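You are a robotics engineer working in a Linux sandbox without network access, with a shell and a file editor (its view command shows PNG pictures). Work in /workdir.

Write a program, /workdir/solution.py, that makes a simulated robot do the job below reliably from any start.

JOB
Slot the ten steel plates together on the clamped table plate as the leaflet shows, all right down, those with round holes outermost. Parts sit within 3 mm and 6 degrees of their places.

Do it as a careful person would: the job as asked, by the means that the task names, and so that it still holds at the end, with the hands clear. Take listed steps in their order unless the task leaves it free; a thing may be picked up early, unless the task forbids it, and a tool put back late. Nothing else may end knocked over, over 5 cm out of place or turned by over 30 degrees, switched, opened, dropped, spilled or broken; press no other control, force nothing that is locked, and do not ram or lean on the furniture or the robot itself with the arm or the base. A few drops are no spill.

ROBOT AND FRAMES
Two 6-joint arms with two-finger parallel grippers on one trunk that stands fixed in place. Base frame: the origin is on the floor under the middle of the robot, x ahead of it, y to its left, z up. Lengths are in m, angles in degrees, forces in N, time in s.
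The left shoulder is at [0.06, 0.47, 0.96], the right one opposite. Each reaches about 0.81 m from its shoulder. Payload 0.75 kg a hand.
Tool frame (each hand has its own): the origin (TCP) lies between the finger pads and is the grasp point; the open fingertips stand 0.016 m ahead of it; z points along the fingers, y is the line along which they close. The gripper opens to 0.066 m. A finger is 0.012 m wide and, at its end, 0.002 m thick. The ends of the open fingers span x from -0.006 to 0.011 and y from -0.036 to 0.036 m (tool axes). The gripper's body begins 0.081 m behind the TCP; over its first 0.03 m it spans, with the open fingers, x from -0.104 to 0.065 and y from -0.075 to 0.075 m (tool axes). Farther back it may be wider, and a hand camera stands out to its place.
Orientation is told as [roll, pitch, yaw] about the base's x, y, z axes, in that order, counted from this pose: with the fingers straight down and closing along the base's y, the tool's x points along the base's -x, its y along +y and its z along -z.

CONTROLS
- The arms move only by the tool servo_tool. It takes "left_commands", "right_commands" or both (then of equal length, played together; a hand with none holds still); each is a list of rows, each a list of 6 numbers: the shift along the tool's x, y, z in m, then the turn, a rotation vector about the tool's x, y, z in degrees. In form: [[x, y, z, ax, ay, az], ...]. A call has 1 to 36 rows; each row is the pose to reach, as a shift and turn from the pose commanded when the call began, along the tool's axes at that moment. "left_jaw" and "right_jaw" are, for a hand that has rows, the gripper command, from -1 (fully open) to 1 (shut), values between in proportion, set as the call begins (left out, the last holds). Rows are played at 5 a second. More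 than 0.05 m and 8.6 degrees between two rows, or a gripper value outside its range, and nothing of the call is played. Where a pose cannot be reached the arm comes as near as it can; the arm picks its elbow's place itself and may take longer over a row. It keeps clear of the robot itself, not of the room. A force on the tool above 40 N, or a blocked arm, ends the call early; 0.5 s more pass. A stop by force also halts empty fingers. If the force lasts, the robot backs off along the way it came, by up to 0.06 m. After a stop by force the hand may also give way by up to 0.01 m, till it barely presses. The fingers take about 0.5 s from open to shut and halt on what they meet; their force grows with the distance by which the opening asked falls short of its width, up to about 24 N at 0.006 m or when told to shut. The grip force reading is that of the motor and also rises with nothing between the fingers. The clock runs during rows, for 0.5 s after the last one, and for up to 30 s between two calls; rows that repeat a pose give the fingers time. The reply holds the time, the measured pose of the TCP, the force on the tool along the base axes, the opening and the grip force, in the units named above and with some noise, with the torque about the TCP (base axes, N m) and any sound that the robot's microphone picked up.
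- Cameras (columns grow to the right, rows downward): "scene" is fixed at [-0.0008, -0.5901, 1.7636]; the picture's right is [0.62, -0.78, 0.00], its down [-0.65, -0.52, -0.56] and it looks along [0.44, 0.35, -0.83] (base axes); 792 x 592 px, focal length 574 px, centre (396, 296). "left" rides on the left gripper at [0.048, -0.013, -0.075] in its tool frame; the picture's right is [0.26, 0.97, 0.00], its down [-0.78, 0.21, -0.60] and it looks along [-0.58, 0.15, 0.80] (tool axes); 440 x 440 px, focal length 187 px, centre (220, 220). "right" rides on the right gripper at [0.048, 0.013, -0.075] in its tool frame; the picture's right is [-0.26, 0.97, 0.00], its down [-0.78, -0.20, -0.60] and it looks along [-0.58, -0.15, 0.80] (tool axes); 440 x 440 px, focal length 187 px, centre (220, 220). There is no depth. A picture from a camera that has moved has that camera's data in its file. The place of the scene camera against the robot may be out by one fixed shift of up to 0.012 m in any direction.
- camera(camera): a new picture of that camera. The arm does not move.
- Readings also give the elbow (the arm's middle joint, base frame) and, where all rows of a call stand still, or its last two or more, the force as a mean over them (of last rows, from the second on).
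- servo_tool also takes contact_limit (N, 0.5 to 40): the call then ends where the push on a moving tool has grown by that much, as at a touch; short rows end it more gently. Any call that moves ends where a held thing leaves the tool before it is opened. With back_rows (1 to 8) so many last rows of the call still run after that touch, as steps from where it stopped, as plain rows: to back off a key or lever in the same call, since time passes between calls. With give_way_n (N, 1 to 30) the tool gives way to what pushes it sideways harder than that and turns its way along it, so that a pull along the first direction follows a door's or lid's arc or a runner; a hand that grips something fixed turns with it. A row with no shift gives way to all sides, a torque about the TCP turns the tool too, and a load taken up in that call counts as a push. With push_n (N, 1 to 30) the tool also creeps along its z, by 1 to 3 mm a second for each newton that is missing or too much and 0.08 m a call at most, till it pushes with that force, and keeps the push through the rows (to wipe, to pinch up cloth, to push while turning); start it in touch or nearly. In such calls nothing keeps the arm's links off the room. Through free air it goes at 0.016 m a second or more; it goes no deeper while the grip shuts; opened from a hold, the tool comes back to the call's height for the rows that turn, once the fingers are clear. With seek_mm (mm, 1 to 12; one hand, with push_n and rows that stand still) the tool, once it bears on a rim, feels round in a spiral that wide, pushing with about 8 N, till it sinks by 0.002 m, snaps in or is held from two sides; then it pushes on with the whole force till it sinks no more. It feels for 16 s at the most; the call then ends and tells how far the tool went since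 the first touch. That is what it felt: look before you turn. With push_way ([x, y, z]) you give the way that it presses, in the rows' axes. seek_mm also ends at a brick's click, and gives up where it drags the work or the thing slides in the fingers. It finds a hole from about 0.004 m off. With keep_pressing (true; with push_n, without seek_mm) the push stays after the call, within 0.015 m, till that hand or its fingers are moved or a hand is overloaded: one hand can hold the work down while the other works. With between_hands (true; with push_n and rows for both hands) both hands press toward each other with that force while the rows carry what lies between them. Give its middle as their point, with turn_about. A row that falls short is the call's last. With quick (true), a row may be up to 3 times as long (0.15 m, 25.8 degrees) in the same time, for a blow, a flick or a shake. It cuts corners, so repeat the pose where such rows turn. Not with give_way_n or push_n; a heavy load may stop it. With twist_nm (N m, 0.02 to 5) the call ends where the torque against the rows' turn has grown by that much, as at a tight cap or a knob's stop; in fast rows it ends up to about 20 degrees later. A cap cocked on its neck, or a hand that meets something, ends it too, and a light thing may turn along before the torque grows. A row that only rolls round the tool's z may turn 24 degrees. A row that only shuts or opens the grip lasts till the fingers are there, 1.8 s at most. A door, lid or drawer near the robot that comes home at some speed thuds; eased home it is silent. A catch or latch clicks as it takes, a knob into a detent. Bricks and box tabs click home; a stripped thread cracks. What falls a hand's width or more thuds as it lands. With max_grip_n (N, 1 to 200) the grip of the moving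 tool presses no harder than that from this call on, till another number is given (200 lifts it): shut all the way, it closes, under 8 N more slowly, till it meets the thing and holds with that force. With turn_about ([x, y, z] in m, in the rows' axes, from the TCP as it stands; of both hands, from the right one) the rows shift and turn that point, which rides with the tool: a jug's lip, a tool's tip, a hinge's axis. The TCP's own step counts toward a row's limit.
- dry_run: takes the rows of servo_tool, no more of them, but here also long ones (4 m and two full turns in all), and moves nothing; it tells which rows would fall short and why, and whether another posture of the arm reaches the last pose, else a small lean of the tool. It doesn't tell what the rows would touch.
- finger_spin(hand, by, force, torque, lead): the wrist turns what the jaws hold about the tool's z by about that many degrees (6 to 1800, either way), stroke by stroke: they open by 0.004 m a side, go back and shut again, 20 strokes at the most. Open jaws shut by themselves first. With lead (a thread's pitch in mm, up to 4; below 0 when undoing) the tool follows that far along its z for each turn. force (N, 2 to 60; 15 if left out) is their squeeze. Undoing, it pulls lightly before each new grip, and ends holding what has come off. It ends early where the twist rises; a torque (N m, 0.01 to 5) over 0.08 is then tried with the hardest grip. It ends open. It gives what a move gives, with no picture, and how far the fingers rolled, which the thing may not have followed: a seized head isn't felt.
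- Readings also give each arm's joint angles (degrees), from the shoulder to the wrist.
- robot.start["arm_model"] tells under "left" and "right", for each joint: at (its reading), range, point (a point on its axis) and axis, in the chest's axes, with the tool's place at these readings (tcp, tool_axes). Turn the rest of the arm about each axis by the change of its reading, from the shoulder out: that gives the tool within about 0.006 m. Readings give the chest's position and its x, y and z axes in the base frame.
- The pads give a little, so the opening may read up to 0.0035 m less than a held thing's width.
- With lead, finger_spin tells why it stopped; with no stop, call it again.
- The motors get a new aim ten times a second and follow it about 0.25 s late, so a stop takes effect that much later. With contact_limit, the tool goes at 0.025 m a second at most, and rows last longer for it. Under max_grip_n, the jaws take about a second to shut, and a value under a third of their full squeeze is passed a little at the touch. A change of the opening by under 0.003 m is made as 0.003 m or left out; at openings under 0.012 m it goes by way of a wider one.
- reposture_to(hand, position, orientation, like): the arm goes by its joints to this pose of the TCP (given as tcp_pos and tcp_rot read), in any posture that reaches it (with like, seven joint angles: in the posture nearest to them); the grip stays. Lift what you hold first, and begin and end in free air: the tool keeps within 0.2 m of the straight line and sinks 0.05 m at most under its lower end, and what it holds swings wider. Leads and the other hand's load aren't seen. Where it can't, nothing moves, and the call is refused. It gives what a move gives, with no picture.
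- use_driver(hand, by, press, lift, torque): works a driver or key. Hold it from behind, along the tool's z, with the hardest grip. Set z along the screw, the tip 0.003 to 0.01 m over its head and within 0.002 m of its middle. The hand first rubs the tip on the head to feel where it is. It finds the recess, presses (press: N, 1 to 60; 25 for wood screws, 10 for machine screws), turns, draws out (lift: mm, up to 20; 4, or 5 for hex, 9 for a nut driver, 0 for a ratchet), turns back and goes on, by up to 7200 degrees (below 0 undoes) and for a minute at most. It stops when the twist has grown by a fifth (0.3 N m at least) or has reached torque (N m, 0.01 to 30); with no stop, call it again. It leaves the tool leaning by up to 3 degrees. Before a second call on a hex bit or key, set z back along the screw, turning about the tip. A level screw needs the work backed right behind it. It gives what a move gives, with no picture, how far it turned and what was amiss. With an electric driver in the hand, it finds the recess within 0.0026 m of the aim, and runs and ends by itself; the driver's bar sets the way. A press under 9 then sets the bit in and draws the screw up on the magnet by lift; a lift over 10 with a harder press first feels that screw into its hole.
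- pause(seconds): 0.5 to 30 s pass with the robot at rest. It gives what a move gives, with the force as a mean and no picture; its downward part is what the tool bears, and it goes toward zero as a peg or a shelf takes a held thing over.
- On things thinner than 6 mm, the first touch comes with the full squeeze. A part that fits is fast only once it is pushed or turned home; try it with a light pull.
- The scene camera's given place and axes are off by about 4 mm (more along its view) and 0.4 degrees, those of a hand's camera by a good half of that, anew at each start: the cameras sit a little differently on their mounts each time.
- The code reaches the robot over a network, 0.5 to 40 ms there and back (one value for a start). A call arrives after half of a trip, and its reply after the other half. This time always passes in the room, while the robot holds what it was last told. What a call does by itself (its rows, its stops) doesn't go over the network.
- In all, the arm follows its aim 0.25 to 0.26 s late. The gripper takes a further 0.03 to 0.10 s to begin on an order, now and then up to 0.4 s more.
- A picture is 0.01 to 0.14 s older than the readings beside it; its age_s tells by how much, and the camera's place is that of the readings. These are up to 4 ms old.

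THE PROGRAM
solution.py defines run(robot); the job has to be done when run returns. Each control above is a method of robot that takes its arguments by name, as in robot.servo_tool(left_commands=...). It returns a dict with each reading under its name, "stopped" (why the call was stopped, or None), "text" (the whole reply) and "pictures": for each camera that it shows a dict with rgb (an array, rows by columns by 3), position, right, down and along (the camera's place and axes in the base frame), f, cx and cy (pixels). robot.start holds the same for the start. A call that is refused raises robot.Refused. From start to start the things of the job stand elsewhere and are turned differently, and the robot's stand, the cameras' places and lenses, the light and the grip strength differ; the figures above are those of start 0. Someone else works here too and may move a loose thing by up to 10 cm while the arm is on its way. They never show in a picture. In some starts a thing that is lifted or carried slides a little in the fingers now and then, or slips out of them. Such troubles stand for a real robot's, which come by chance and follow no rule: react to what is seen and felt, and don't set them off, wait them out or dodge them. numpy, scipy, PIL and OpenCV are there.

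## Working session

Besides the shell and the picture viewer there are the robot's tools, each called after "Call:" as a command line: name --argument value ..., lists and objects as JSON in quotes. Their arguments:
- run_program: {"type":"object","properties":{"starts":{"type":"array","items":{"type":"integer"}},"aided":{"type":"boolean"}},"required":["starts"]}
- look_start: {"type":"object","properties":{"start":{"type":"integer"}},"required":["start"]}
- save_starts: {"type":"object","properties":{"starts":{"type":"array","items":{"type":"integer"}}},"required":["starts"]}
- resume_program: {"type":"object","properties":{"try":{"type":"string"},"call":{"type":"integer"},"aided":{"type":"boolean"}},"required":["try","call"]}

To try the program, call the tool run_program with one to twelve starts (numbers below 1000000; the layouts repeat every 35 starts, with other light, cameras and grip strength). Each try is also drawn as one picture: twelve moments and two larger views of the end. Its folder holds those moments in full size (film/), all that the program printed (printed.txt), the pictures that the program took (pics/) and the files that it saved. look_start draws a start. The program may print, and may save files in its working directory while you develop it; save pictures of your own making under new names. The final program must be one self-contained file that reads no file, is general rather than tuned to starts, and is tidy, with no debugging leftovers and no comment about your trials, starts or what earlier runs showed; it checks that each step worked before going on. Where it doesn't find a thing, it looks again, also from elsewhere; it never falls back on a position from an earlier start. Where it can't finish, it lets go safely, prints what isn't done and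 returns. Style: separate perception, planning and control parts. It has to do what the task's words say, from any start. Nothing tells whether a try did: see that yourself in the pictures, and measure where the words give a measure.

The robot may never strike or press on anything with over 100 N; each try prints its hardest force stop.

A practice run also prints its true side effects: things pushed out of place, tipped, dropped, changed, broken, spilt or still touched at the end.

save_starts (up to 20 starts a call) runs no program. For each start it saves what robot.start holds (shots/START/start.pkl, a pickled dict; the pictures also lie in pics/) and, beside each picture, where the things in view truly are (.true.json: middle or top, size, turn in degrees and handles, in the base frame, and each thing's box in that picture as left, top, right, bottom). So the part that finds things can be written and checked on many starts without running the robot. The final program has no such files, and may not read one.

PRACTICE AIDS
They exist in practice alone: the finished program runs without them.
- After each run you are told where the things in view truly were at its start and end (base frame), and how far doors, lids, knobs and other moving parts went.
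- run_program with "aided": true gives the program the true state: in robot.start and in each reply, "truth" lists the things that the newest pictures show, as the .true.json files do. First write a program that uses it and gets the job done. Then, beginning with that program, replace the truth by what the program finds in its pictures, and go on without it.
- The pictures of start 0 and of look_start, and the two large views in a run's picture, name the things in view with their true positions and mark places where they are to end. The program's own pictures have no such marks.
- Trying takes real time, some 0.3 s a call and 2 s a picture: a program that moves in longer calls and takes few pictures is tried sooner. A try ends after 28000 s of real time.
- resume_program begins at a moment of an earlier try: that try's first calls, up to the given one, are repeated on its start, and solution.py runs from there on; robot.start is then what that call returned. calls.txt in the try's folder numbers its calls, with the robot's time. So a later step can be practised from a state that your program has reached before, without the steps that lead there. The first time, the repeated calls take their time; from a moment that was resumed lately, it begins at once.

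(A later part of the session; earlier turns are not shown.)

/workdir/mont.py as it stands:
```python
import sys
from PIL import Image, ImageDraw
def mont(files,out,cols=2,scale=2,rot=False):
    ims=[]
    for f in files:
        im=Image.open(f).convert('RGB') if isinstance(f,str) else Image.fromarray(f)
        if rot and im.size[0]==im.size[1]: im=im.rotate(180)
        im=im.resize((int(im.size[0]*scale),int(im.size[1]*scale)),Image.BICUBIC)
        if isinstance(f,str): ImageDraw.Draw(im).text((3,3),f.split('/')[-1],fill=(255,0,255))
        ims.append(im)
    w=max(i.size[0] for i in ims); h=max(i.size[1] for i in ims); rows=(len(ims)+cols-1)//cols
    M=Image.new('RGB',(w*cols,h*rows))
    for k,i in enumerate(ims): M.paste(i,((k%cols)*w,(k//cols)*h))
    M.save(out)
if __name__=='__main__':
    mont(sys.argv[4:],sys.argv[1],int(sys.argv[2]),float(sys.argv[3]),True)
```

```bash
cd /workdir && grep -n "=== plate" runs/024_start4/log.txt; awk '/=== plate/{n++} n==3' runs/024_start4/log.txt | cut -c1-230 | head -120
```

```text
21:=== plate [0.66 0.31 0.74] to [0.61 0.01 0.74] call 23
78:=== plate [0.51 0.31 0.74] to [0.56 0.01 0.74] call 71
135:=== plate [0.61 0.31 0.74] to [0.66 0.01 0.74] call 117
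245:=== plate [0.61 0.31 0.74] to [0.66 0.01 0.74] call 210
382:=== plate [0.56 0.31 0.74] to [0.66 0.01 0.74] call 338
=== plate [0.61 0.31 0.74] to [0.66 0.01 0.74] call 117
> reach_for c117
   go l [ 0.7  0.8 -0.4 -0.2  0.1 -0.1] q [ 5. 50. 60. 29. 73. 84.] F [2.9, -0.9, 4.0] w 0.0197
#25 c119  l surprise [-0.7 -1.   0.6 -0.1 -0.5  0. ] sup 0.61
      plate moved [-0.4  0.3  0.5 -0.5 -0.   0.1] sup [0.51] off [305.   50.   -4.6  -0.6  -0.    0.2] tabs [[51.7, -10.6], [52.1, -10.6]] ERR [-1.2 -0.   1.4] yaw 0.2 tilt 0.6/0
   go l [-0.4 -0.2 -0.4 -0.3  0.  -0.2] q [ 5. 52. 61. 29. 70. 83.] F [3.5, -0.5, 2.2] w 0.0197
#26 c121  l surprise [ 0.4  0.2 -0.5 -0.1 -0.3  0.2] sup 0.62
      plate moved [-0.1 -0.2  0.1 -0.3  0.  -0.1] sup [0.51] off [304.9  49.8  -4.5  -0.9  -0.    0.1] tabs [[51.6, -10.6], [51.8, -10.6]] ERR [-1.1 -0.1  1.5] yaw 0.1 tilt 0.9/0
   go l [ 0.2  0.   0.5 -0.3  0.2  0.1] q [ 5. 54. 61. 30. 68. 81.] F [2.8, -0.1, 2.4] w 0.0197
> close_on c122
> carry c123
   go l [ 0.8 -0.5 -1.6  0.4  0.5 -0.5] q [ 5. 51. 60. 29. 71. 83.] F [4.2, -1.1, -10.4] w 0.0038
   go l [-0.2  0.4 -0.5 -0.   0.1 -0.1] q [ 5. 46. 59. 28. 76. 87.] F [2.5, -0.1, -9.9] w 0.0038
   go l [ 2.5 -1.2  3.5 -0.4 -0.5  0.3] q [ 29.  58.  36.  19.  55. 105.] F [-19.5, 12.1, -4.1] w 0.0038
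#27 c129  l surprise [ 2.7  0.5 -0.8  0.3  0.5 -0.1] sup 0.56 r surprise [-0.4  0.2 -2.3  0.3  0.5  0.8] sup 0.56
      plate moved [ 0.4  0.  -0.   0.1  0.6 -0.3] sup [0.58 0.57] off [ 69.7  -5.3  87.7 -20.9   0.5  -0.2] tabs [[-5.3, 81.8], [-5.9, 80.9]] ERR [ 1.5 -0.  -0.8] yaw -0.3 tilt 20.9/21
> set_down c129
   go l [ 1.2 -1.1  3.3 -0.3 -0.2 -0. ] q [ 28.  67.  30.  20.  57. 105.] F [-21.0, 10.4, -2.7] w 0.0038
#28 c132  l surprise [ 0.1 -1.   0.4  0.  -0.1  0. ] sup 0.55 r surprise [ 0.8  0.8  0.3  0.2 -0.2  0.1] sup 0.58
      plate moved [ 0.5  0.1  0.8 -0.2 -0.1 -0.1] sup [0.69 0.66] off [ 68.2  -1.6  27.  -17.1   0.2   0.3] tabs [[-1.7, 20.9], [-1.2, 20.5]] ERR [0.1 0.3 0. ] yaw 0.3 tilt 17.1/17
   go l [ 1.1 -1.   2.4 -0.6 -0.3  0.2] q [ 28.  67.  33.  21.  54. 103.] F [5.8, -3.0, -1.8] w 0.0038
> creep c133
     nudge [-0.7  1.4 -2.9  0.1  0.2  0.1] F [9.7, -4.8, -3.5]
     nudge [-0.7  1.7 -3.2  0.2  0.3  0. ] F [-14.6, 6.6, -4.0]
     nudge [ 1.6 -0.8  5.5 -0.  -0.3  0.1] F [-3.3, 1.7, -1.4]
     nudge [ 1.9 -0.8  5.7 -0.  -0.4  0.1] F [6.5, -2.8, -1.8]
     nudge [ 1.7 -2.2  4.6 -0.6 -0.4  0. ] F [6.3, -3.6, -1.0]
     nudge [-0.5 -0.9 -0.9 -0.3 -0.1 -0.1] F [-5.4, 3.0, -1.2]
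     nudge [-0.6 -0.8 -0.9 -0.2 -0.1 -0.1] F [-7.6, 3.7, -3.1]
     nudge [-0.   1.1 -2.1  0.3 -0.   0.2] F [9.0, -4.2, -3.5]
   go l [ 0.8  2.   0.3  0.5 -0.1  0.3] q [ 28.  67.  34.  21.  53. 103.] F [-5.1, 3.7, 1.1] w 0.0038
> shift_grip c142
#29 c144  l surprise [-0.2 -0.4  0.8 -0.1 -0.5  0. ] sup 0.56 r surprise [ 0.   0.1 -0.  -0.  -0.  -0. ] sup 0.56
      plate moved [-0.2  0.3 -0.7 -0.2 -0.2 -0.1] sup [0.62 0.52] off [ 71.9  -0.9   6.6 -18.3  -0.6   0.3] tabs [[-1.2, -0.2], [-0.5, 0.8]] ERR [-0.1 -0.4  0.5] yaw 0.4 tilt 18.3/18
> let_go c144
   go l [-0.5 -0.   2.1  0.1  0.2 -0.1] q [ 28.  67.  35.  19.  49. 113.] F [2.5, -1.5, 1.1] w 0.0128
#30 c148  l surprise [-0.3  0.2 -0.3  0.1 -0.1  0.1] sup 0.54 r surprise [ 0.   0.1 -0.  -0.  -0.  -0. ] sup 0.57
      plate moved [-0.5  0.  -0.3 -1.4 -0.1  0. ] sup [0.59 0.59] off [ 71.4  -1.9   5.9 -10.4  -0.1   0.4] tabs [[-1.4, -0.4], [-0.6, -0.2]] ERR [-0.1 -0.6 -0.4] yaw -0.6 tilt 10.4/10
   go l [ 0.3 -2.2  3.2  0.1 -0.1 -0.4] q [ 24.  67.  34.  23.  57. 110.] F [-9.0, 4.0, -2.5] w 0.0128
     nudge [ 2.1 -0.1  3.8 -0.  -0.3 -0.1] F [11.6, -6.6, -2.6]
     nudge [ 1.6  0.1  2.4 -0.2 -0.2 -0. ] F [10.6, -4.5, -1.9]
#31 c153  l surprise [ 0.2 -0.4  0.7 -0.   0.   0.1] sup 0.52 r surprise [-0.  -0.   0.1  0.  -0.   0. ] sup 0.57
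      plate moved [ 3.5 -1.2 -0.5  0.1  0.3 -1.6] sup [0.54 0.56] off [74.9 -3.3  5.9 -8.9  0.1 -1.2] tabs [[-1.2, -0.3], [-3.3, -0.4]] ERR [-0.1 -1.  -0.4] yaw -0.2 tilt 8.9/8
   go l [ 0.9 -1.2  2.8  0.1 -0.3 -0.2] q [ 20.  67.  34.  26.  62. 105.] F [-9.2, 2.1, -2.7] w 0.0128
#32 c156  l surprise [ 0.5 -0.2 -0.4 -0.2  0.4 -0.2] sup 0.57 r surprise [ 0.   0.1 -0.  -0.  -0.  -0. ] sup 0.58
      plate moved [ 2.2 -0.7 -0.6 -0.9  0.2 -1.4] sup [0.63 0.56] off [77.1 -4.1  5.7 -9.9  0.2 -2.5] tabs [[-0.9, -0.6], [-5.4, -0.5]] ERR [ 0.3 -0.8 -0.6] yaw -0.5 tilt 9.9/9
   go l [-0.2 -0.3 -0.5 -0.1  0.   0. ] q [19. 66. 35. 26. 63. 93.] F [-6.1, 1.1, -2.8] w 0.013
> close_on c157
#33 c160  l surprise [ 0.7  1.   2.1  0.1 -0.1  0.4] sup 0.42 r surprise [ 0.2  0.1 -0.3 -0.1  0.  -0.1] sup 0.39
      plate moved [ 2.1 -0.8  4.1 -0.1  1.8  0.3] sup [0.33 0.29] off [ 80.1  -9.8  13.4 -13.1   2.   -1.9] tabs [[-7.4, 8.6], [-11.1, 5.6]] ERR [-3.2 -0.   3.8] yaw 0.9 tilt 13.3/22
#34 c162  l surprise [ 0.6  0.5  1.8  0.1 -0.1  0.2] sup 0.42 r surprise [ 0.3  0.3 -0.3 -0.  -0.  -0. ] sup 0.39
      plate moved [ 1.9 -0.8  3.2 -0.3  3.   0.3] sup [0.33 0.28] off [ 79.8 -10.   12.8 -13.4   3.2  -2.1] tabs [[-7.4, 9.0], [-11.6, 3.9]] ERR [-3.   0.1  3.1] yaw 0.6 tilt 13.8/22
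PRINT Looking again, since the plate is not seen in the left hand
> retreat c162
   go r [ 0.3  0.7  3.4  0.1 -0.4  0.1] q [ 47.  50.  52. -36.  48.  52.] F [8.2, 7.4, -3.1] w 0.0659
> put_back c164
> carry c164
   go l [ 0.4 -1.4 -4.1 -0.2  0.4 -0.5] q [19. 66. 28. 26. 69. 96.] F [8.3, -3.8, -8.6] w 0.0035
   go l [-0.3 -1.2 -4.7 -0.1  0.5 -0.1] q [ 19.  67.  22.  25.  75. 100.] F [0.3, 0.4, -8.8] w 0.0035
   go l [ 1.6 -1.9  5.1 -0.5 -0.7  0.1] q [ 8. 67. 21. 28. 93. 99.] F [7.8, -1.4, -5.6] w 0.0035
   go l [ 1.5 -5.9  6.3 -0.4 -0.4 -0.2] q [ -3.  67.  21.  28. 106.  95.] F [-6.0, -3.6, -2.7] w 0.0042
   go l [ 0.6 -0.5  4.4 -0.4 -0.2 -0.2] q [-3. 51. 63. 29. 73. 75.] F [15.9, 0.7, -4.3] w 0.0035
#35 c170  l surprise [ 0.3  0.5  0.8 -0.1 -1.3  0.5] sup 0.63
      plate moved [ 3.9  0.9 -4.3  1.2 -1.1 -0.3] sup [0.52] off [308.2  47.9  15.3  -1.2  -0.6   0.1] tabs [[49.6, 8.8], [49.9, 9.8]] ERR [-0.4 -3.  14.3] yaw 0.1 tilt 1.3/4
> align c170
   go l [ 0.3 -0.   1.9 -0.4 -0.1  0.1] q [-3. 51. 63. 30. 72. 74.] F [4.9, 1.7, 0.6] w 0.0035
   go l [ 0.5 -0.4  1.7 -0.3 -0.2  0. ] q [-3. 51. 63. 30. 72. 74.] F [3.3, 0.0, 0.3] w 0.0035
   go l [ 1.2 -0.4  8.4 -0.2 -0.4 -0.1] q [-3. 52. 63. 30. 71. 73.] F [-3.1, 2.5, 10.1] w 0.0035
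   go l [-1.8 -1.  -2.9 -0.   0.2 -0.2] q [-3. 51. 64. 30. 72. 74.] F [7.5, 1.7, -7.9] w 0.0035
#36 c175  l surprise [ 0.2 -0.  -0.1  0.  -0.1  0.1] sup 0.62
      plate moved [ 3.7 -1.7 -0.5 -1.  -0.2  0.2] sup [0.56] off [307.5  49.1  10.1  -2.9  -0.2   0.6] tabs [[50.2, 3.9], [51.3, 4.2]] ERR [-0.2  0.4 12.1] yaw 0.6 tilt 2.9/3
> align c175
   go l [ 1.7 -0.3  3.4 -0.2 -0.3  0. ] q [-3. 52. 59. 29. 76. 76.] F [-15.5, -0.2, -1.1] w 0.0035
   go l [ 1.4 -0.3  1.9 -0.2 -0.2  0. ] q [-3. 52. 59. 29. 76. 76.] F [-4.8, 0.7, 2.0] w 0.0035
   go l [ 1.3 -0.4  1.7 -0.1 -0.2  0. ] q [-3. 52. 59. 29. 76. 76.] F [13.0, 1.0, -6.5] w 0.0035
   go l [ 1.3 -0.4  1.7 -0.1 -0.2  0. ] q [-3. 52. 59. 29. 76. 76.] F [12.9, 0.6, -5.6] w 0.0035
   go l [ 1.3 -0.4  1.7 -0.1 -0.1  0.1] q [-3. 52. 59. 29. 76. 77.] F [13.1, 0.4, -6.3] w 0.0035
   go l [ 2.4 -0.4  7.9 -0.5 -0.2  0.4] q [-3. 53. 60. 30. 74. 76.] F [6.9, 2.1, 12.4] w 0.0035
   go l [-0.4 -0.6 -2.7  0.3 -0.1  0. ] q [-3. 52. 60. 29. 75. 76.] F [7.9, -0.5, -9.1] w 0.0035
#37 c183  l surprise [-0.6 -0.4  0.  -0.2 -0.1 -0.1] sup 0.60
      plate moved [ 1.9 -3.  -0.9 -1.9 -0.5  0.5] sup [0.58] off [305.8  49.6   9.7  -2.   -0.6   0.4] tabs [[51.0, 3.2], [51.7, 4.2]] ERR [-0.3  2.6 11.7] yaw 0.4 tilt 2.1/3
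> align c183
   go l [ 1.3 -0.5  2.2 -0.2 -0.   0.3] q [-3. 53. 58. 29. 77. 77.] F [-15.8, -1.8, 0.5] w 0.0035
   go l [ 1.5 -0.4  1.7 -0.5 -0.2  0.5] q [-3. 53. 58. 30. 77. 77.] F [9.7, 2.0, 5.7] w 0.0035
   go l [ 0.4 -0.2  1.6 -0.6  0.   0.2] q [-3. 53. 58. 30. 77. 77.] F [11.6, 2.8, 6.2] w 0.0035
   go l [ 0.4 -0.2  1.6 -0.6  0.   0.2] q [-3. 53. 58. 30. 77. 77.] F [-0.5, 2.1, 4.9] w 0.0035
   go l [ 0.6 -0.4  1.4 -0.6 -0.1  0.3] q [-3. 53. 58. 30. 77. 77.] F [8.5, 2.4, 7.4] w 0.0035
   go l [ 4.8 -0.8 18.8 -0.5 -0.9  0.6] q [-3. 53. 58. 30. 76. 77.] F [-1.3, 1.6, 18.0] w 0.0037
> let_go c189
> withdraw c190
   go l [-0.5  1.7 -3.9  0.6  0.3 -0.1] q [-3. 52. 58. 28. 80. 79.] F [-1.2, -0.1, -4.8] w 0.0166
> retreat c191
   go l [-0.3  0.6 -2.7  0.5 -0.1 -0.1] q [-3. 47. 54. 27. 86. 82.] F [-0.7, 0.0, -5.6] w 0.0166
> find_plates c194
#38 c196  l surprise [ 0.6 -1.6 -0.1  0.3  0.4 -0.6] sup 0.54
#39 c198  l surprise [-1.   0.8  0.   0.3  0.   0.6] sup 0.54
#40 c200  l surprise [ 0.3 -1.6 -0.1 -0.3 -0.3  0.1] sup 0.56
#41 c202  l surprise [-1.4 -0.1 -1.3  0.1  0.3 -0.1] sup 0.53
#42 c205  r surprise [-1.2 -0.1  1.1  0.   0.1 -0. ] sup 0.53
#43 c207  r surprise [ 2.1 -3.8 -0.2 -0.7  0.1 -0.1] sup 0.37
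#44 c209  r surprise [-1.   0.2  2.4  0.2 -0.2 -0.1] sup 0.43
SURVEY True table [ 4.4  3.9 -9.7  0.   0.  -0. ]
    0.27 True [552.9 310.6 749.6] yaw 90.2 holes 0.55 [0.53 0.63 0.57 0.57 0.   0.   0.  ]
    0.27 True [604.9 308.9 749.3] yaw 90.2 holes 0.59 [0.57 0.49 0.58 0.57 0.   0.   0.  ]
    0.17 False [ 578.2 -415.   750.9] yaw -0.6 holes 0.14 [0.   0.   0.   0.   0.47 0.5  0.41]
    0.17 True [ 578.3 -276.8  750.2] yaw -0.1 holes 0.39 [0.   0.   0.   0.   0.49 0.47 0.52]
    0.17 False [ 578.1 -322.9  750.5] yaw -0.4 holes 0.12 [0.   0.   0.   0.   0.46 0.46 0.37]
    0.17 True [ 578.  -368.8  750.6] yaw 179.5 holes 0.41 [0.   0.   0.   0.   0.44 0.52 0.42]
    0.17 False [ 579.7 -185.4  748.3] yaw -0.1 holes 0.14 [0.27 0.   0.   0.   0.48 0.36 0.49]
    0.17 False [ 579.  -231.4  749. ] yaw -0.1 holes 0.04 [0.   0.   0.   0.   0.54 0.35 0.48]
```

```bash
cd /workdir && python3 mont.py v/a.png 2 0.8 runs/024_start4/f032_left.jpg runs/024_start4/f032_right.jpg runs/024_start4/f033_left.jpg runs/024_start4/f033_right.jpg
```

```text
(no output)
```

View /workdir/v/a.png

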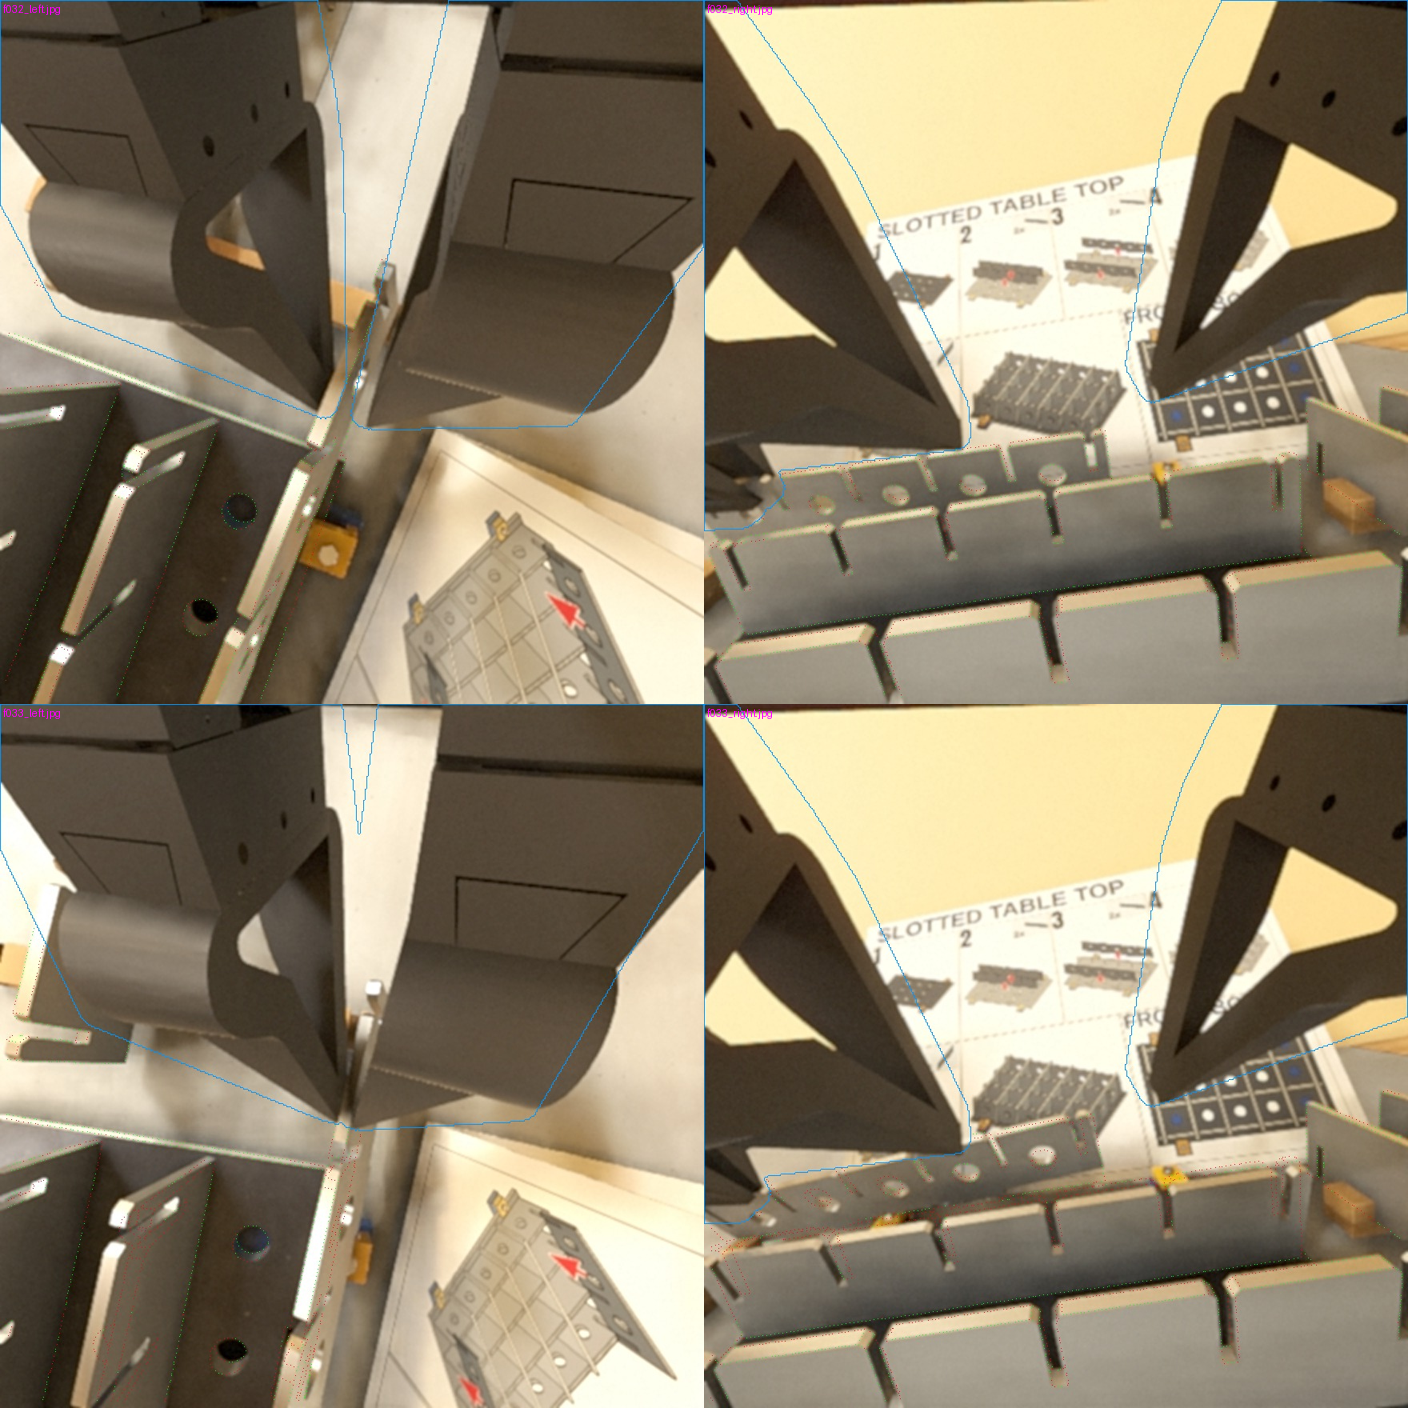

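```bash
cd /workdir && ls runs/024_start4 | head -20; ls runs/024_start4/film; awk '/=== plate/{n++} n==4' runs/024_start4/log.txt | cut -c1-230 | head -100
```

```text
calls.txt
data.pkl
f000_left.jpg
f001_left.jpg
f002_left.jpg
f003_left.jpg
f004_right.jpg
f005_right.jpg
f006_right.jpg
f007_right.jpg
f008_left.jpg
f009_left.jpg
f010_left.jpg
f010_right.jpg
f011_left.jpg
f011_right.jpg
f012_left.jpg
f012_right.jpg
f013_left.jpg
f013_right.jpg
00_0s.png
01_21s.png
02_88s.png
03_128s.png
04_162s.png
05_229s.png
06_286s.png
07_402s.png
08_504s.png
09_629s.png
10_924s.png
11_976s.png
=== plate [0.61 0.31 0.74] to [0.66 0.01 0.74] call 210
> reach_for c210
   go l [-1.6  0.6 -1.3  0.3  0.3  0.2] q [ 5. 50. 61. 28. 72. 85.] F [1.4, -0.5, 3.3] w 0.0203
#45 c213  l surprise [-0.4 -0.4  0.9 -0.  -0.1 -0.1] sup 0.62
      plate moved [-0.   0.1 -0.  -0.4 -0.1  0.1] sup [0.53] off [303.9  50.2  -4.7  -0.7  -0.1   0.3] tabs [[51.9, -10.8], [52.4, -10.7]] ERR [-1.5 -0.2  1.3] yaw 0.3 tilt 0.7/0
   go l [-0.4  2.2 -1.7  0.3  0.   0.3] q [ 5. 51. 62. 29. 69. 83.] F [3.4, -0.1, 3.4] w 0.0203
#46 c215  l surprise [-0.1 -0.  -0.   0.  -0.2  0.3] sup 0.60
      plate moved [-0.2  0.1 -0.1 -0.2  0.  -0.1] sup [0.51] off [303.7  50.3  -4.8  -0.9  -0.1   0.2] tabs [[52.0, -10.9], [52.4, -10.8]] ERR [-1.6 -0.3  1.2] yaw 0.2 tilt 0.9/0
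   go l [-0.9 -0.2 -0.6  0.4  0.2  0.1] q [ 5. 53. 62. 29. 67. 82.] F [-12.0, 1.3, 3.4] w 0.0203
> close_on c216
> carry c217
   go l [ 1.7  1.3 -0.8  0.7 -0.4  0.1] q [ 5. 50. 61. 28. 70. 84.] F [2.1, -0.2, -9.8] w 0.0038
   go l [ 0.4  1.5 -0.3  0.7 -0.1  0.1] q [ 5. 46. 58. 27. 77. 88.] F [-0.7, -2.0, -9.1] w 0.0038
   go l [ 0.1 -1.  -0.   0.  -0.4  0. ] q [ 29.  58.  37.  18.  56. 105.] F [-17.9, 10.0, -3.6] w 0.0038
#47 c223  l surprise [ 0.4  0.4 -0.6 -0.1  0.3  0. ] sup 0.47 r surprise [-0.2 -0.8 -1.  -0.3  0.1 -0.2] sup 0.40
      plate moved [ 0.   0.3 -0.  -0.3  0.   0.2] sup [0.58 0.57] off [ 69.4  -0.3  84.3 -20.5   0.1   0.2] tabs [[-0.7, 78.1], [-0.3, 77.8]] ERR [ 1.6 -0.6 -1.1] yaw 0.2 tilt 20.5/20
> set_down c223
   go l [ 0.1  0.2 -0.7  0.2 -0.3 -0.2] q [ 28.  67.  30.  20.  57. 104.] F [-21.0, 9.8, -0.9] w 0.0038
#48 c226  l surprise [ 0.1 -0.2  0.6  0.2 -0.2  0. ] sup 0.40 r surprise [ 0.8  0.  -0.2 -0.2 -0.1 -0.1] sup 0.40
      plate moved [-0.2 -0.5  0.2 -0.3  0.2  0. ] sup [0.67 0.62] off [ 70.   -0.7  22.4 -17.5  -0.2  -0.4] tabs [[-0.3, 15.9], [-1.0, 16.3]] ERR [ 1.1 -1.1 -0.6] yaw -0.4 tilt 17.5/17
   go l [ 0.6 -1.4  2.8 -0.1 -0.3  0.1] q [ 28.  67.  32.  20.  55. 104.] F [5.5, -3.0, -0.7] w 0.0038
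> creep c227
     nudge [ 0.7 -1.5  2.7 -0.2 -0.3  0.1] F [4.5, -2.1, -0.6]
     nudge [-2.4  0.1 -6.   0.   0.3 -0. ] F [-7.5, 4.2, -2.5]
     nudge [-2.7  0.2 -6.1  0.   0.5  0. ] F [-10.7, 4.9, -2.1]
     nudge [-2.1  1.4 -4.2  0.3  0.6 -0.1] F [-15.2, 8.2, -2.1]
     nudge [-1.   0.6 -0.   0.1  0.5 -0.3] F [-18.6, 9.2, -2.5]
     nudge [ 1.   1.2  0.9  0.3 -0.1  0.1] F [-7.2, 2.9, -0.9]
     nudge [ 1.5  0.8  0.5  0.1 -0.3  0.3] F [6.6, -3.1, -1.7]
     nudge [ 0.4 -0.   0.3 -0.1 -0.1  0. ] F [-3.4, 1.7, -2.5]
   go l [-0.1  0.7 -0.3  0.1 -0.2  0.4] q [ 28.  67.  34.  21.  53. 103.] F [-13.7, 7.3, 1.3] w 0.0038
> shift_grip c236
#49 c238  l surprise [ 0.1 -0.2  0.1  0.1  0.1 -0. ] sup 0.34 r surprise [ 0.1  0.1  0.5  0.  -0.1 -0. ] sup 0.39
      plate moved [ 0.2 -0.4 -0.3 -0.3 -0.1  0.1] sup [0.62 0.59] off [ 71.    0.2   5.8 -18.1  -0.3   0.5] tabs [[-0.2, -0.7], [0.7, -0.3]] ERR [-0.  -0.2 -0.3] yaw -0.5 tilt 18.1/17
> let_go c238
   go l [-1.5  0.3 -1.5  0.3  0.3 -0.1] q [ 29.  67.  35.  19.  49. 113.] F [0.4, -0.2, 2.0] w 0.013
#50 c242 DROPPED VIEW  r surprise [ 0.1  0.1  0.5 -0.  -0.1  0. ] sup 0.38
      plate moved [-0.2  0.2 -0.5 -2.5 -0.1  0.2] sup [0.59] off [ 71.   -0.6   5.7 -11.5  -0.1   0.8] tabs [[-0.5, -0.6], [0.8, -0.5]] ERR [ 0.2 -0.1 -0.7] yaw -0.2 tilt 11.5/10
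   go l [ 1.5 -0.8  5.3 -0.1 -0.4 -0.1] q [ 24.  67.  34.  23.  57. 111.] F [4.1, -2.1, -2.3] w 0.0128
     nudge [ 1.4 -1.   5.4 -0.2 -0.3 -0.2] F [9.4, -4.4, -1.8]
     nudge [ 1.1 -0.6  0.7 -0.2 -0.4  0.2] F [17.0, -7.7, -3.0]
#51 c247  l surprise [ 0.3 -0.1 -0.2 -0.1  0.2  0. ] sup 0.31 r surprise [ 0.1  0.   0.5  0.  -0.1  0. ] sup 0.38
      plate moved [ 0.3 -4.6 -1.2  3.2 -0.1  0.1] sup [0.62 0.48] off [71.4 -5.6  5.8 -5.8 -0.1  0.9] tabs [[-5.0, -0.4], [-3.5, -0.4]] ERR [ 3.4 -0.7 -0.3] yaw -0.1 tilt 5.8/0
   go l [ 1.3 -0.1  2.  -0.2 -0.3 -0.1] q [ 20.  67.  34.  26.  61. 108.] F [1.8, -2.2, -3.2] w 0.0128
#52 c250  l surprise [ 0.6 -0.2 -0.9 -0.3  0.4 -0.1] sup 0.41 r surprise [-1.6 -0.5  0.3 -0.2 -2.3 -0.2] sup 0.40
      plate moved [-1.3 -1.6  1.6  8.1  0.1  0. ] sup [0.7  0.48] off [70.  -6.6  8.  -1.   0.1  0.9] tabs [[-5.5, 2.1], [-4.0, 1.9]] ERR [ 2.3 -1.9  2. ] yaw -0.1 tilt 1.0/8
   go l [ 0.6  0.8 -0.9  0.5 -0.2 -0.1] q [20. 67. 34. 25. 63. 98.] F [10.4, -3.2, -3.6] w 0.0128
> close_on c251
#53 c254  l surprise [ 0.5 -0.5 -0.7 -0.2  0.3 -0.3] sup 0.36 r surprise [0.3 0.2 0.5 0.  0.2 0. ] sup 0.38
      plate moved [ 2.  -0.3 -0.5 -0.6 -0.3 -0.1] sup [0.57 0.55] off [ 71.3  -5.1   5.5 -10.9  -0.1   0. ] tabs [[-4.4, -0.9], [-4.2, -0.7]] ERR [ 1.  -0.8 -0.9] yaw 0.1 tilt 10.9/11
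> slide_home c254
   go l [ 2.2  0.8  0.8  0.2 -0.5  0.1] q [20. 67. 34. 25. 64. 98.] F [14.8, -6.2, -1.1] w 0.0038
   go l [ 0.9  3.4 -0.5  0.6  0.2  0.1] q [ 22.  67.  34.  24.  62. 100.] F [1.5, 0.6, 1.2] w 0.0038
   go l [ 2.8  4.9 -0.6  0.4 -0.2  0.3] q [ 24.  67.  34.  23.  58. 100.] F [4.5, 0.0, 5.0] w 0.0038
> creep c257
     nudge [ 3.   3.3  0.7  0.2 -0.2  0.5] F [11.4, -1.5, 5.5]
     nudge [-1.  -2.2  0.2  0.2 -0.  -0.1] F [13.2, -2.9, 5.4]
     nudge [-1.1 -2.2  0.4  0.1 -0.1 -0.3] F [10.3, -3.3, 3.1]
     nudge [-1.  -2.2  0.3  0.  -0.  -0.2] F [-1.1, 0.9, 1.9]
     nudge [-1.1 -2.1  0.2 -0.   0.1 -0.2] F [2.8, -1.9, 1.9]
     nudge [-1.4 -1.6 -0.2 -0.1  0.2 -0.4] F [-6.8, 1.4, 2.5]
     nudge [-1.4 -1.5 -0.4 -0.3  0.3 -0.2] F [13.5, -6.8, 6.1]
     nudge [-1.3 -1.5 -0.3 -0.4  0.4 -0. ] F [-14.0, 4.8, 4.2]
   go l [ 1.4  3.7 -0.6  0.4  0.1  0.4] q [ 27.  67.  35.  21.  54. 102.] F [1.2, 1.3, 3.0] w 0.0038
#54 c268  l surprise [ 0.4 -0.3 -0.1  0.1  0.3 -0. ] sup 0.33 r surprise [ 0.4  0.2 -0.2 -0.1  0.1 -0.1] sup 0.38
      plate moved [-0.3 -1.   0.2 -0.7  0.5  0.3] sup [0.61 0.59] off [  8.5  -2.    5.2 -17.3   0.1   0.7] tabs [[-2.4, -1.0], [-1.3, -1.3]] ERR [ 0.4 -0.5 -0.8] yaw -0.4 tilt 17.3/17
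> drag_in c268
> creep c268
     nudge [ 2.3  6.7  0.  -0.2  0.9  0.4] F [10.1, -2.0, 4.7]
     nudge [ 2.2  5.2 -0.2 -0.2  0.4  0.5] F [14.3, -3.4, 5.8]
     nudge [ 1.9  3.1 -0.3  0.1  0.1  0.3] F [7.8, -1.1, 5.8]
     nudge [-1.4 -1.1 -0.7  0.5  0.  -0.1] F [-12.2, 9.2, 0.6]
     nudge [-1.2 -1.3  0.3  0.4  0.  -0. ] F [8.4, -1.3, 1.6]
> creep c273
   go l [-0.2 -1.1 -0.7 -0.3 -0.1  0. ] q [ 28.  66.  37.  21.  51. 101.] F [17.5, -10.3, 2.3] w 0.0038
#55 c276  l surprise [ 0.8  0.4 -0.6  0.1  0.3  0.1] sup 0.35 r surprise [ 0.4  0.3 -0.3 -0.1  0.1 -0.1] sup 0.39
      plate moved [-0.1 -1.3  0.  -1.3 -0.1  0.3] sup [0.65 0.57] off [ -0.9   0.3   1.8 -19.5   0.    0.2] tabs [[0.1, -4.4], [0.3, -4.5]] ERR [ 0.4 -0.9 -1.4] yaw 0.1 tilt 19.5/19
> let_go c276
> stand_up c277
   go l [-0.3 -0.6 -0.7  0.   0.1  0.1] q [28. 66. 37. 22. 47. 99.] F [-2.6, 1.8, -3.8] w 0.0128
#56 c280  l surprise [ 3.1 -0.1 -3.2  0.1  1.9 -0.1] sup 0.37 r surprise [ 0.3  0.3 -0.2 -0.1  0.1 -0. ] sup 0.38
      plate moved [-0.9 -0.  -1.3  3.9  0.3 -0.2] sup [0.58 0.5 ] off [-0.9 -0.  -1.3  3.9  0.3 -0.2] tabs [[2.6, -6.8], [2.2, -7.4]] ERR [ 0.5 -0.8 -1.3] yaw -0.2 tilt 3.9/2
   go l [ 0.6 -0.5 -0.9 -0.2  0.3  0. ] q [28. 67. 36. 22. 49. 99.] F [-2.1, -0.4, -3.4] w 0.0128
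#57 c283  l surprise [ 1.2  0.2 -1.2 -0.   1.1 -0. ] sup 0.37 r surprise [ 0.3  0.4 -0.2 -0.1  0.1 -0. ] sup 0.38
      plate moved [-1.1 -0.5 -1.5  1.7  0.6 -0.3] sup [0.6  0.52] off [-1.1 -0.5 -1.5  1.7  0.6 -0.3] tabs [[1.9, -6.9], [1.5, -7.9]] ERR [ 1.1 -0.9 -1.5] yaw -0.3 tilt 1.8/0
> close_on c283
PRINT Looking again, since the left hand did not get hold of the plate
> retreat c285
   go r [-0.9  0.2 -0.8 -0.   0.4  0. ] q [ 48.  51.  52. -36.  49.  52.] F [-0.2, -1.0, -5.9] w 0.0659
> retreat c287
   go l [ 0.9  1.7  2.5  0.1 -0.4  0.2] q [ 28.  61.  30.  19.  60. 104.] F [-2.6, 0.9, -5.0] w 0.0195
> find_plates c290
#58 c292  l surprise [-0.4 -0.8  0.4  0.3  0.1 -0.3] sup 0.50
#59 c294  l surprise [-0.4 -0.2  0.9  0.4 -0.   0.3] sup 0.44
#60 c296  l surprise [ 0.  -0.8  0.1 -0.  -0.2  0. ] sup 0.58
#61 c298  l surprise [-1.   0.1 -0.3  0.  -0.  -0.1] sup 0.52
#62 c301  r surprise [-1.2 -0.3  0.8 -0.1 -0.1 -0. ] sup 0.48
#63 c303  r surprise [ 0.1 -2.   3.1 -0.4  0.1 -1. ] sup 0.35
#64 c305  r surprise [ 0.3 -0.1  0.9  0.2  0.  -0.2] sup 0.36
SURVEY False table [ 4.4  3.9 -9.7  0.   0.  -0. ]
```

```bash
cd /workdir && python3 - <<'E'
import cv2,numpy as np
ims=[]
for n in (32,33):
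    a=cv2.imread('runs/024_start4/f%03d_right.jpg'%n); ims.append(cv2.resize(a[480:780,0:880],None,fx=1.7,fy=1.7,interpolation=cv2.INTER_CUBIC))
cv2.imwrite('v/a.png',np.vstack(ims))
E
```

```text
(no output)
```

View /workdir/v/a.png

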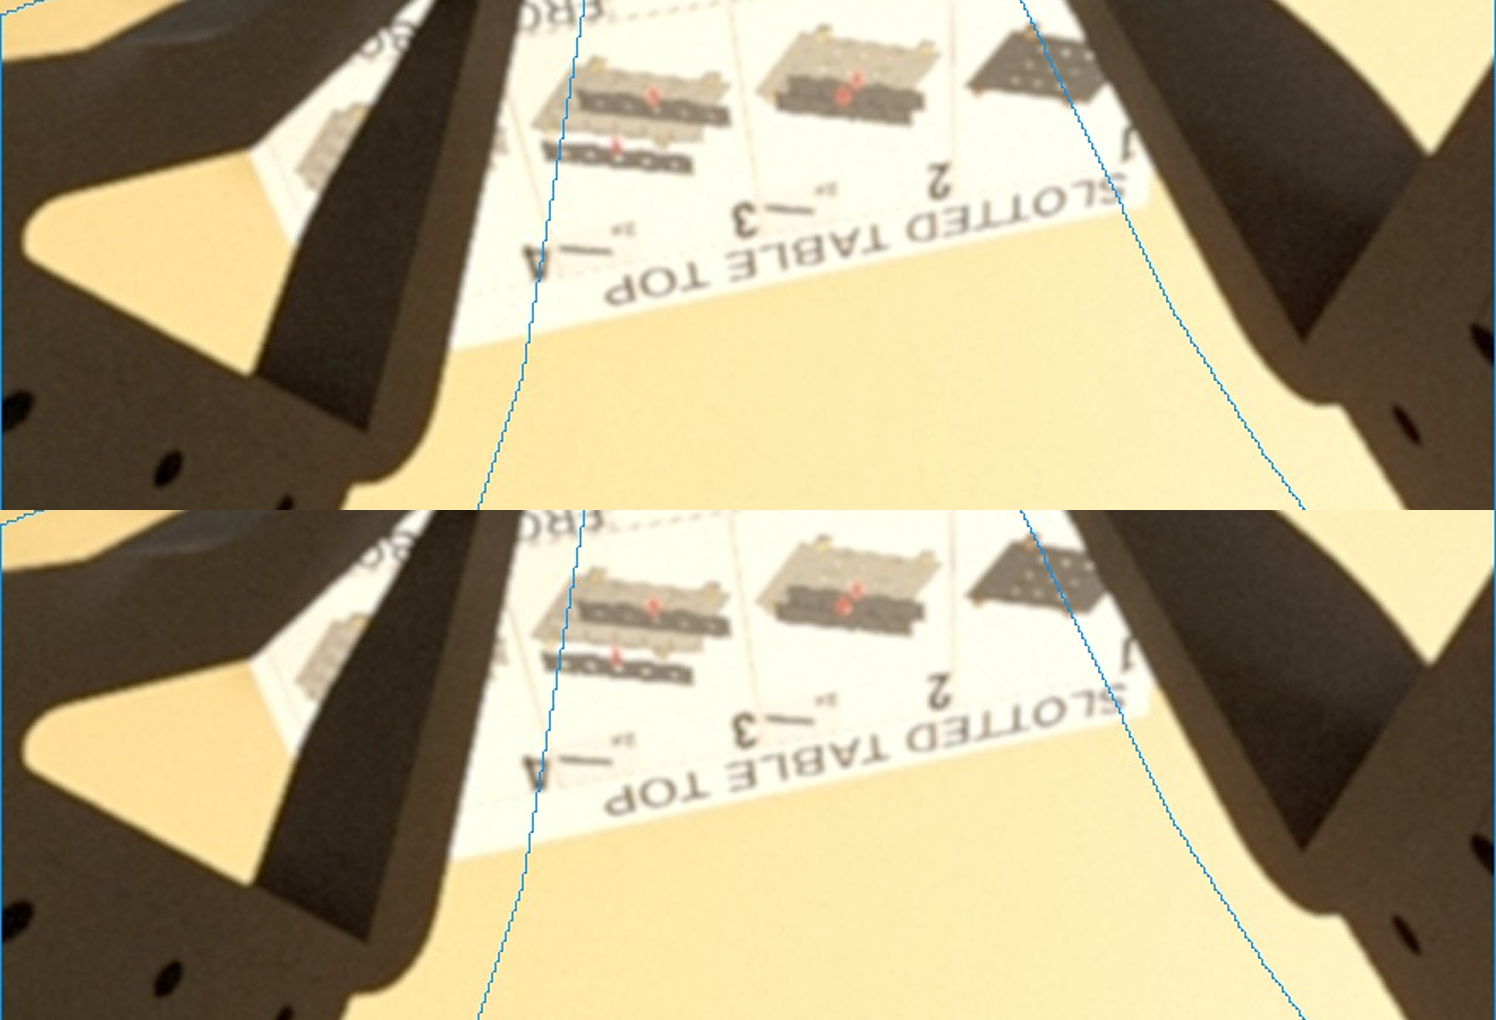

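```bash
cd /workdir && python3 - <<'E'
import cv2,numpy as np
ims=[]
for n in (32,33):
    a=cv2.imread('runs/024_start4/f%03d_right.jpg'%n)[::-1,::-1]; ims.append(cv2.resize(a[480:780,0:880],None,fx=1.7,fy=1.7,interpolation=cv2.INTER_CUBIC))
cv2.imwrite('v/a.png',np.vstack(ims))
E
```

```text
(no output)
```

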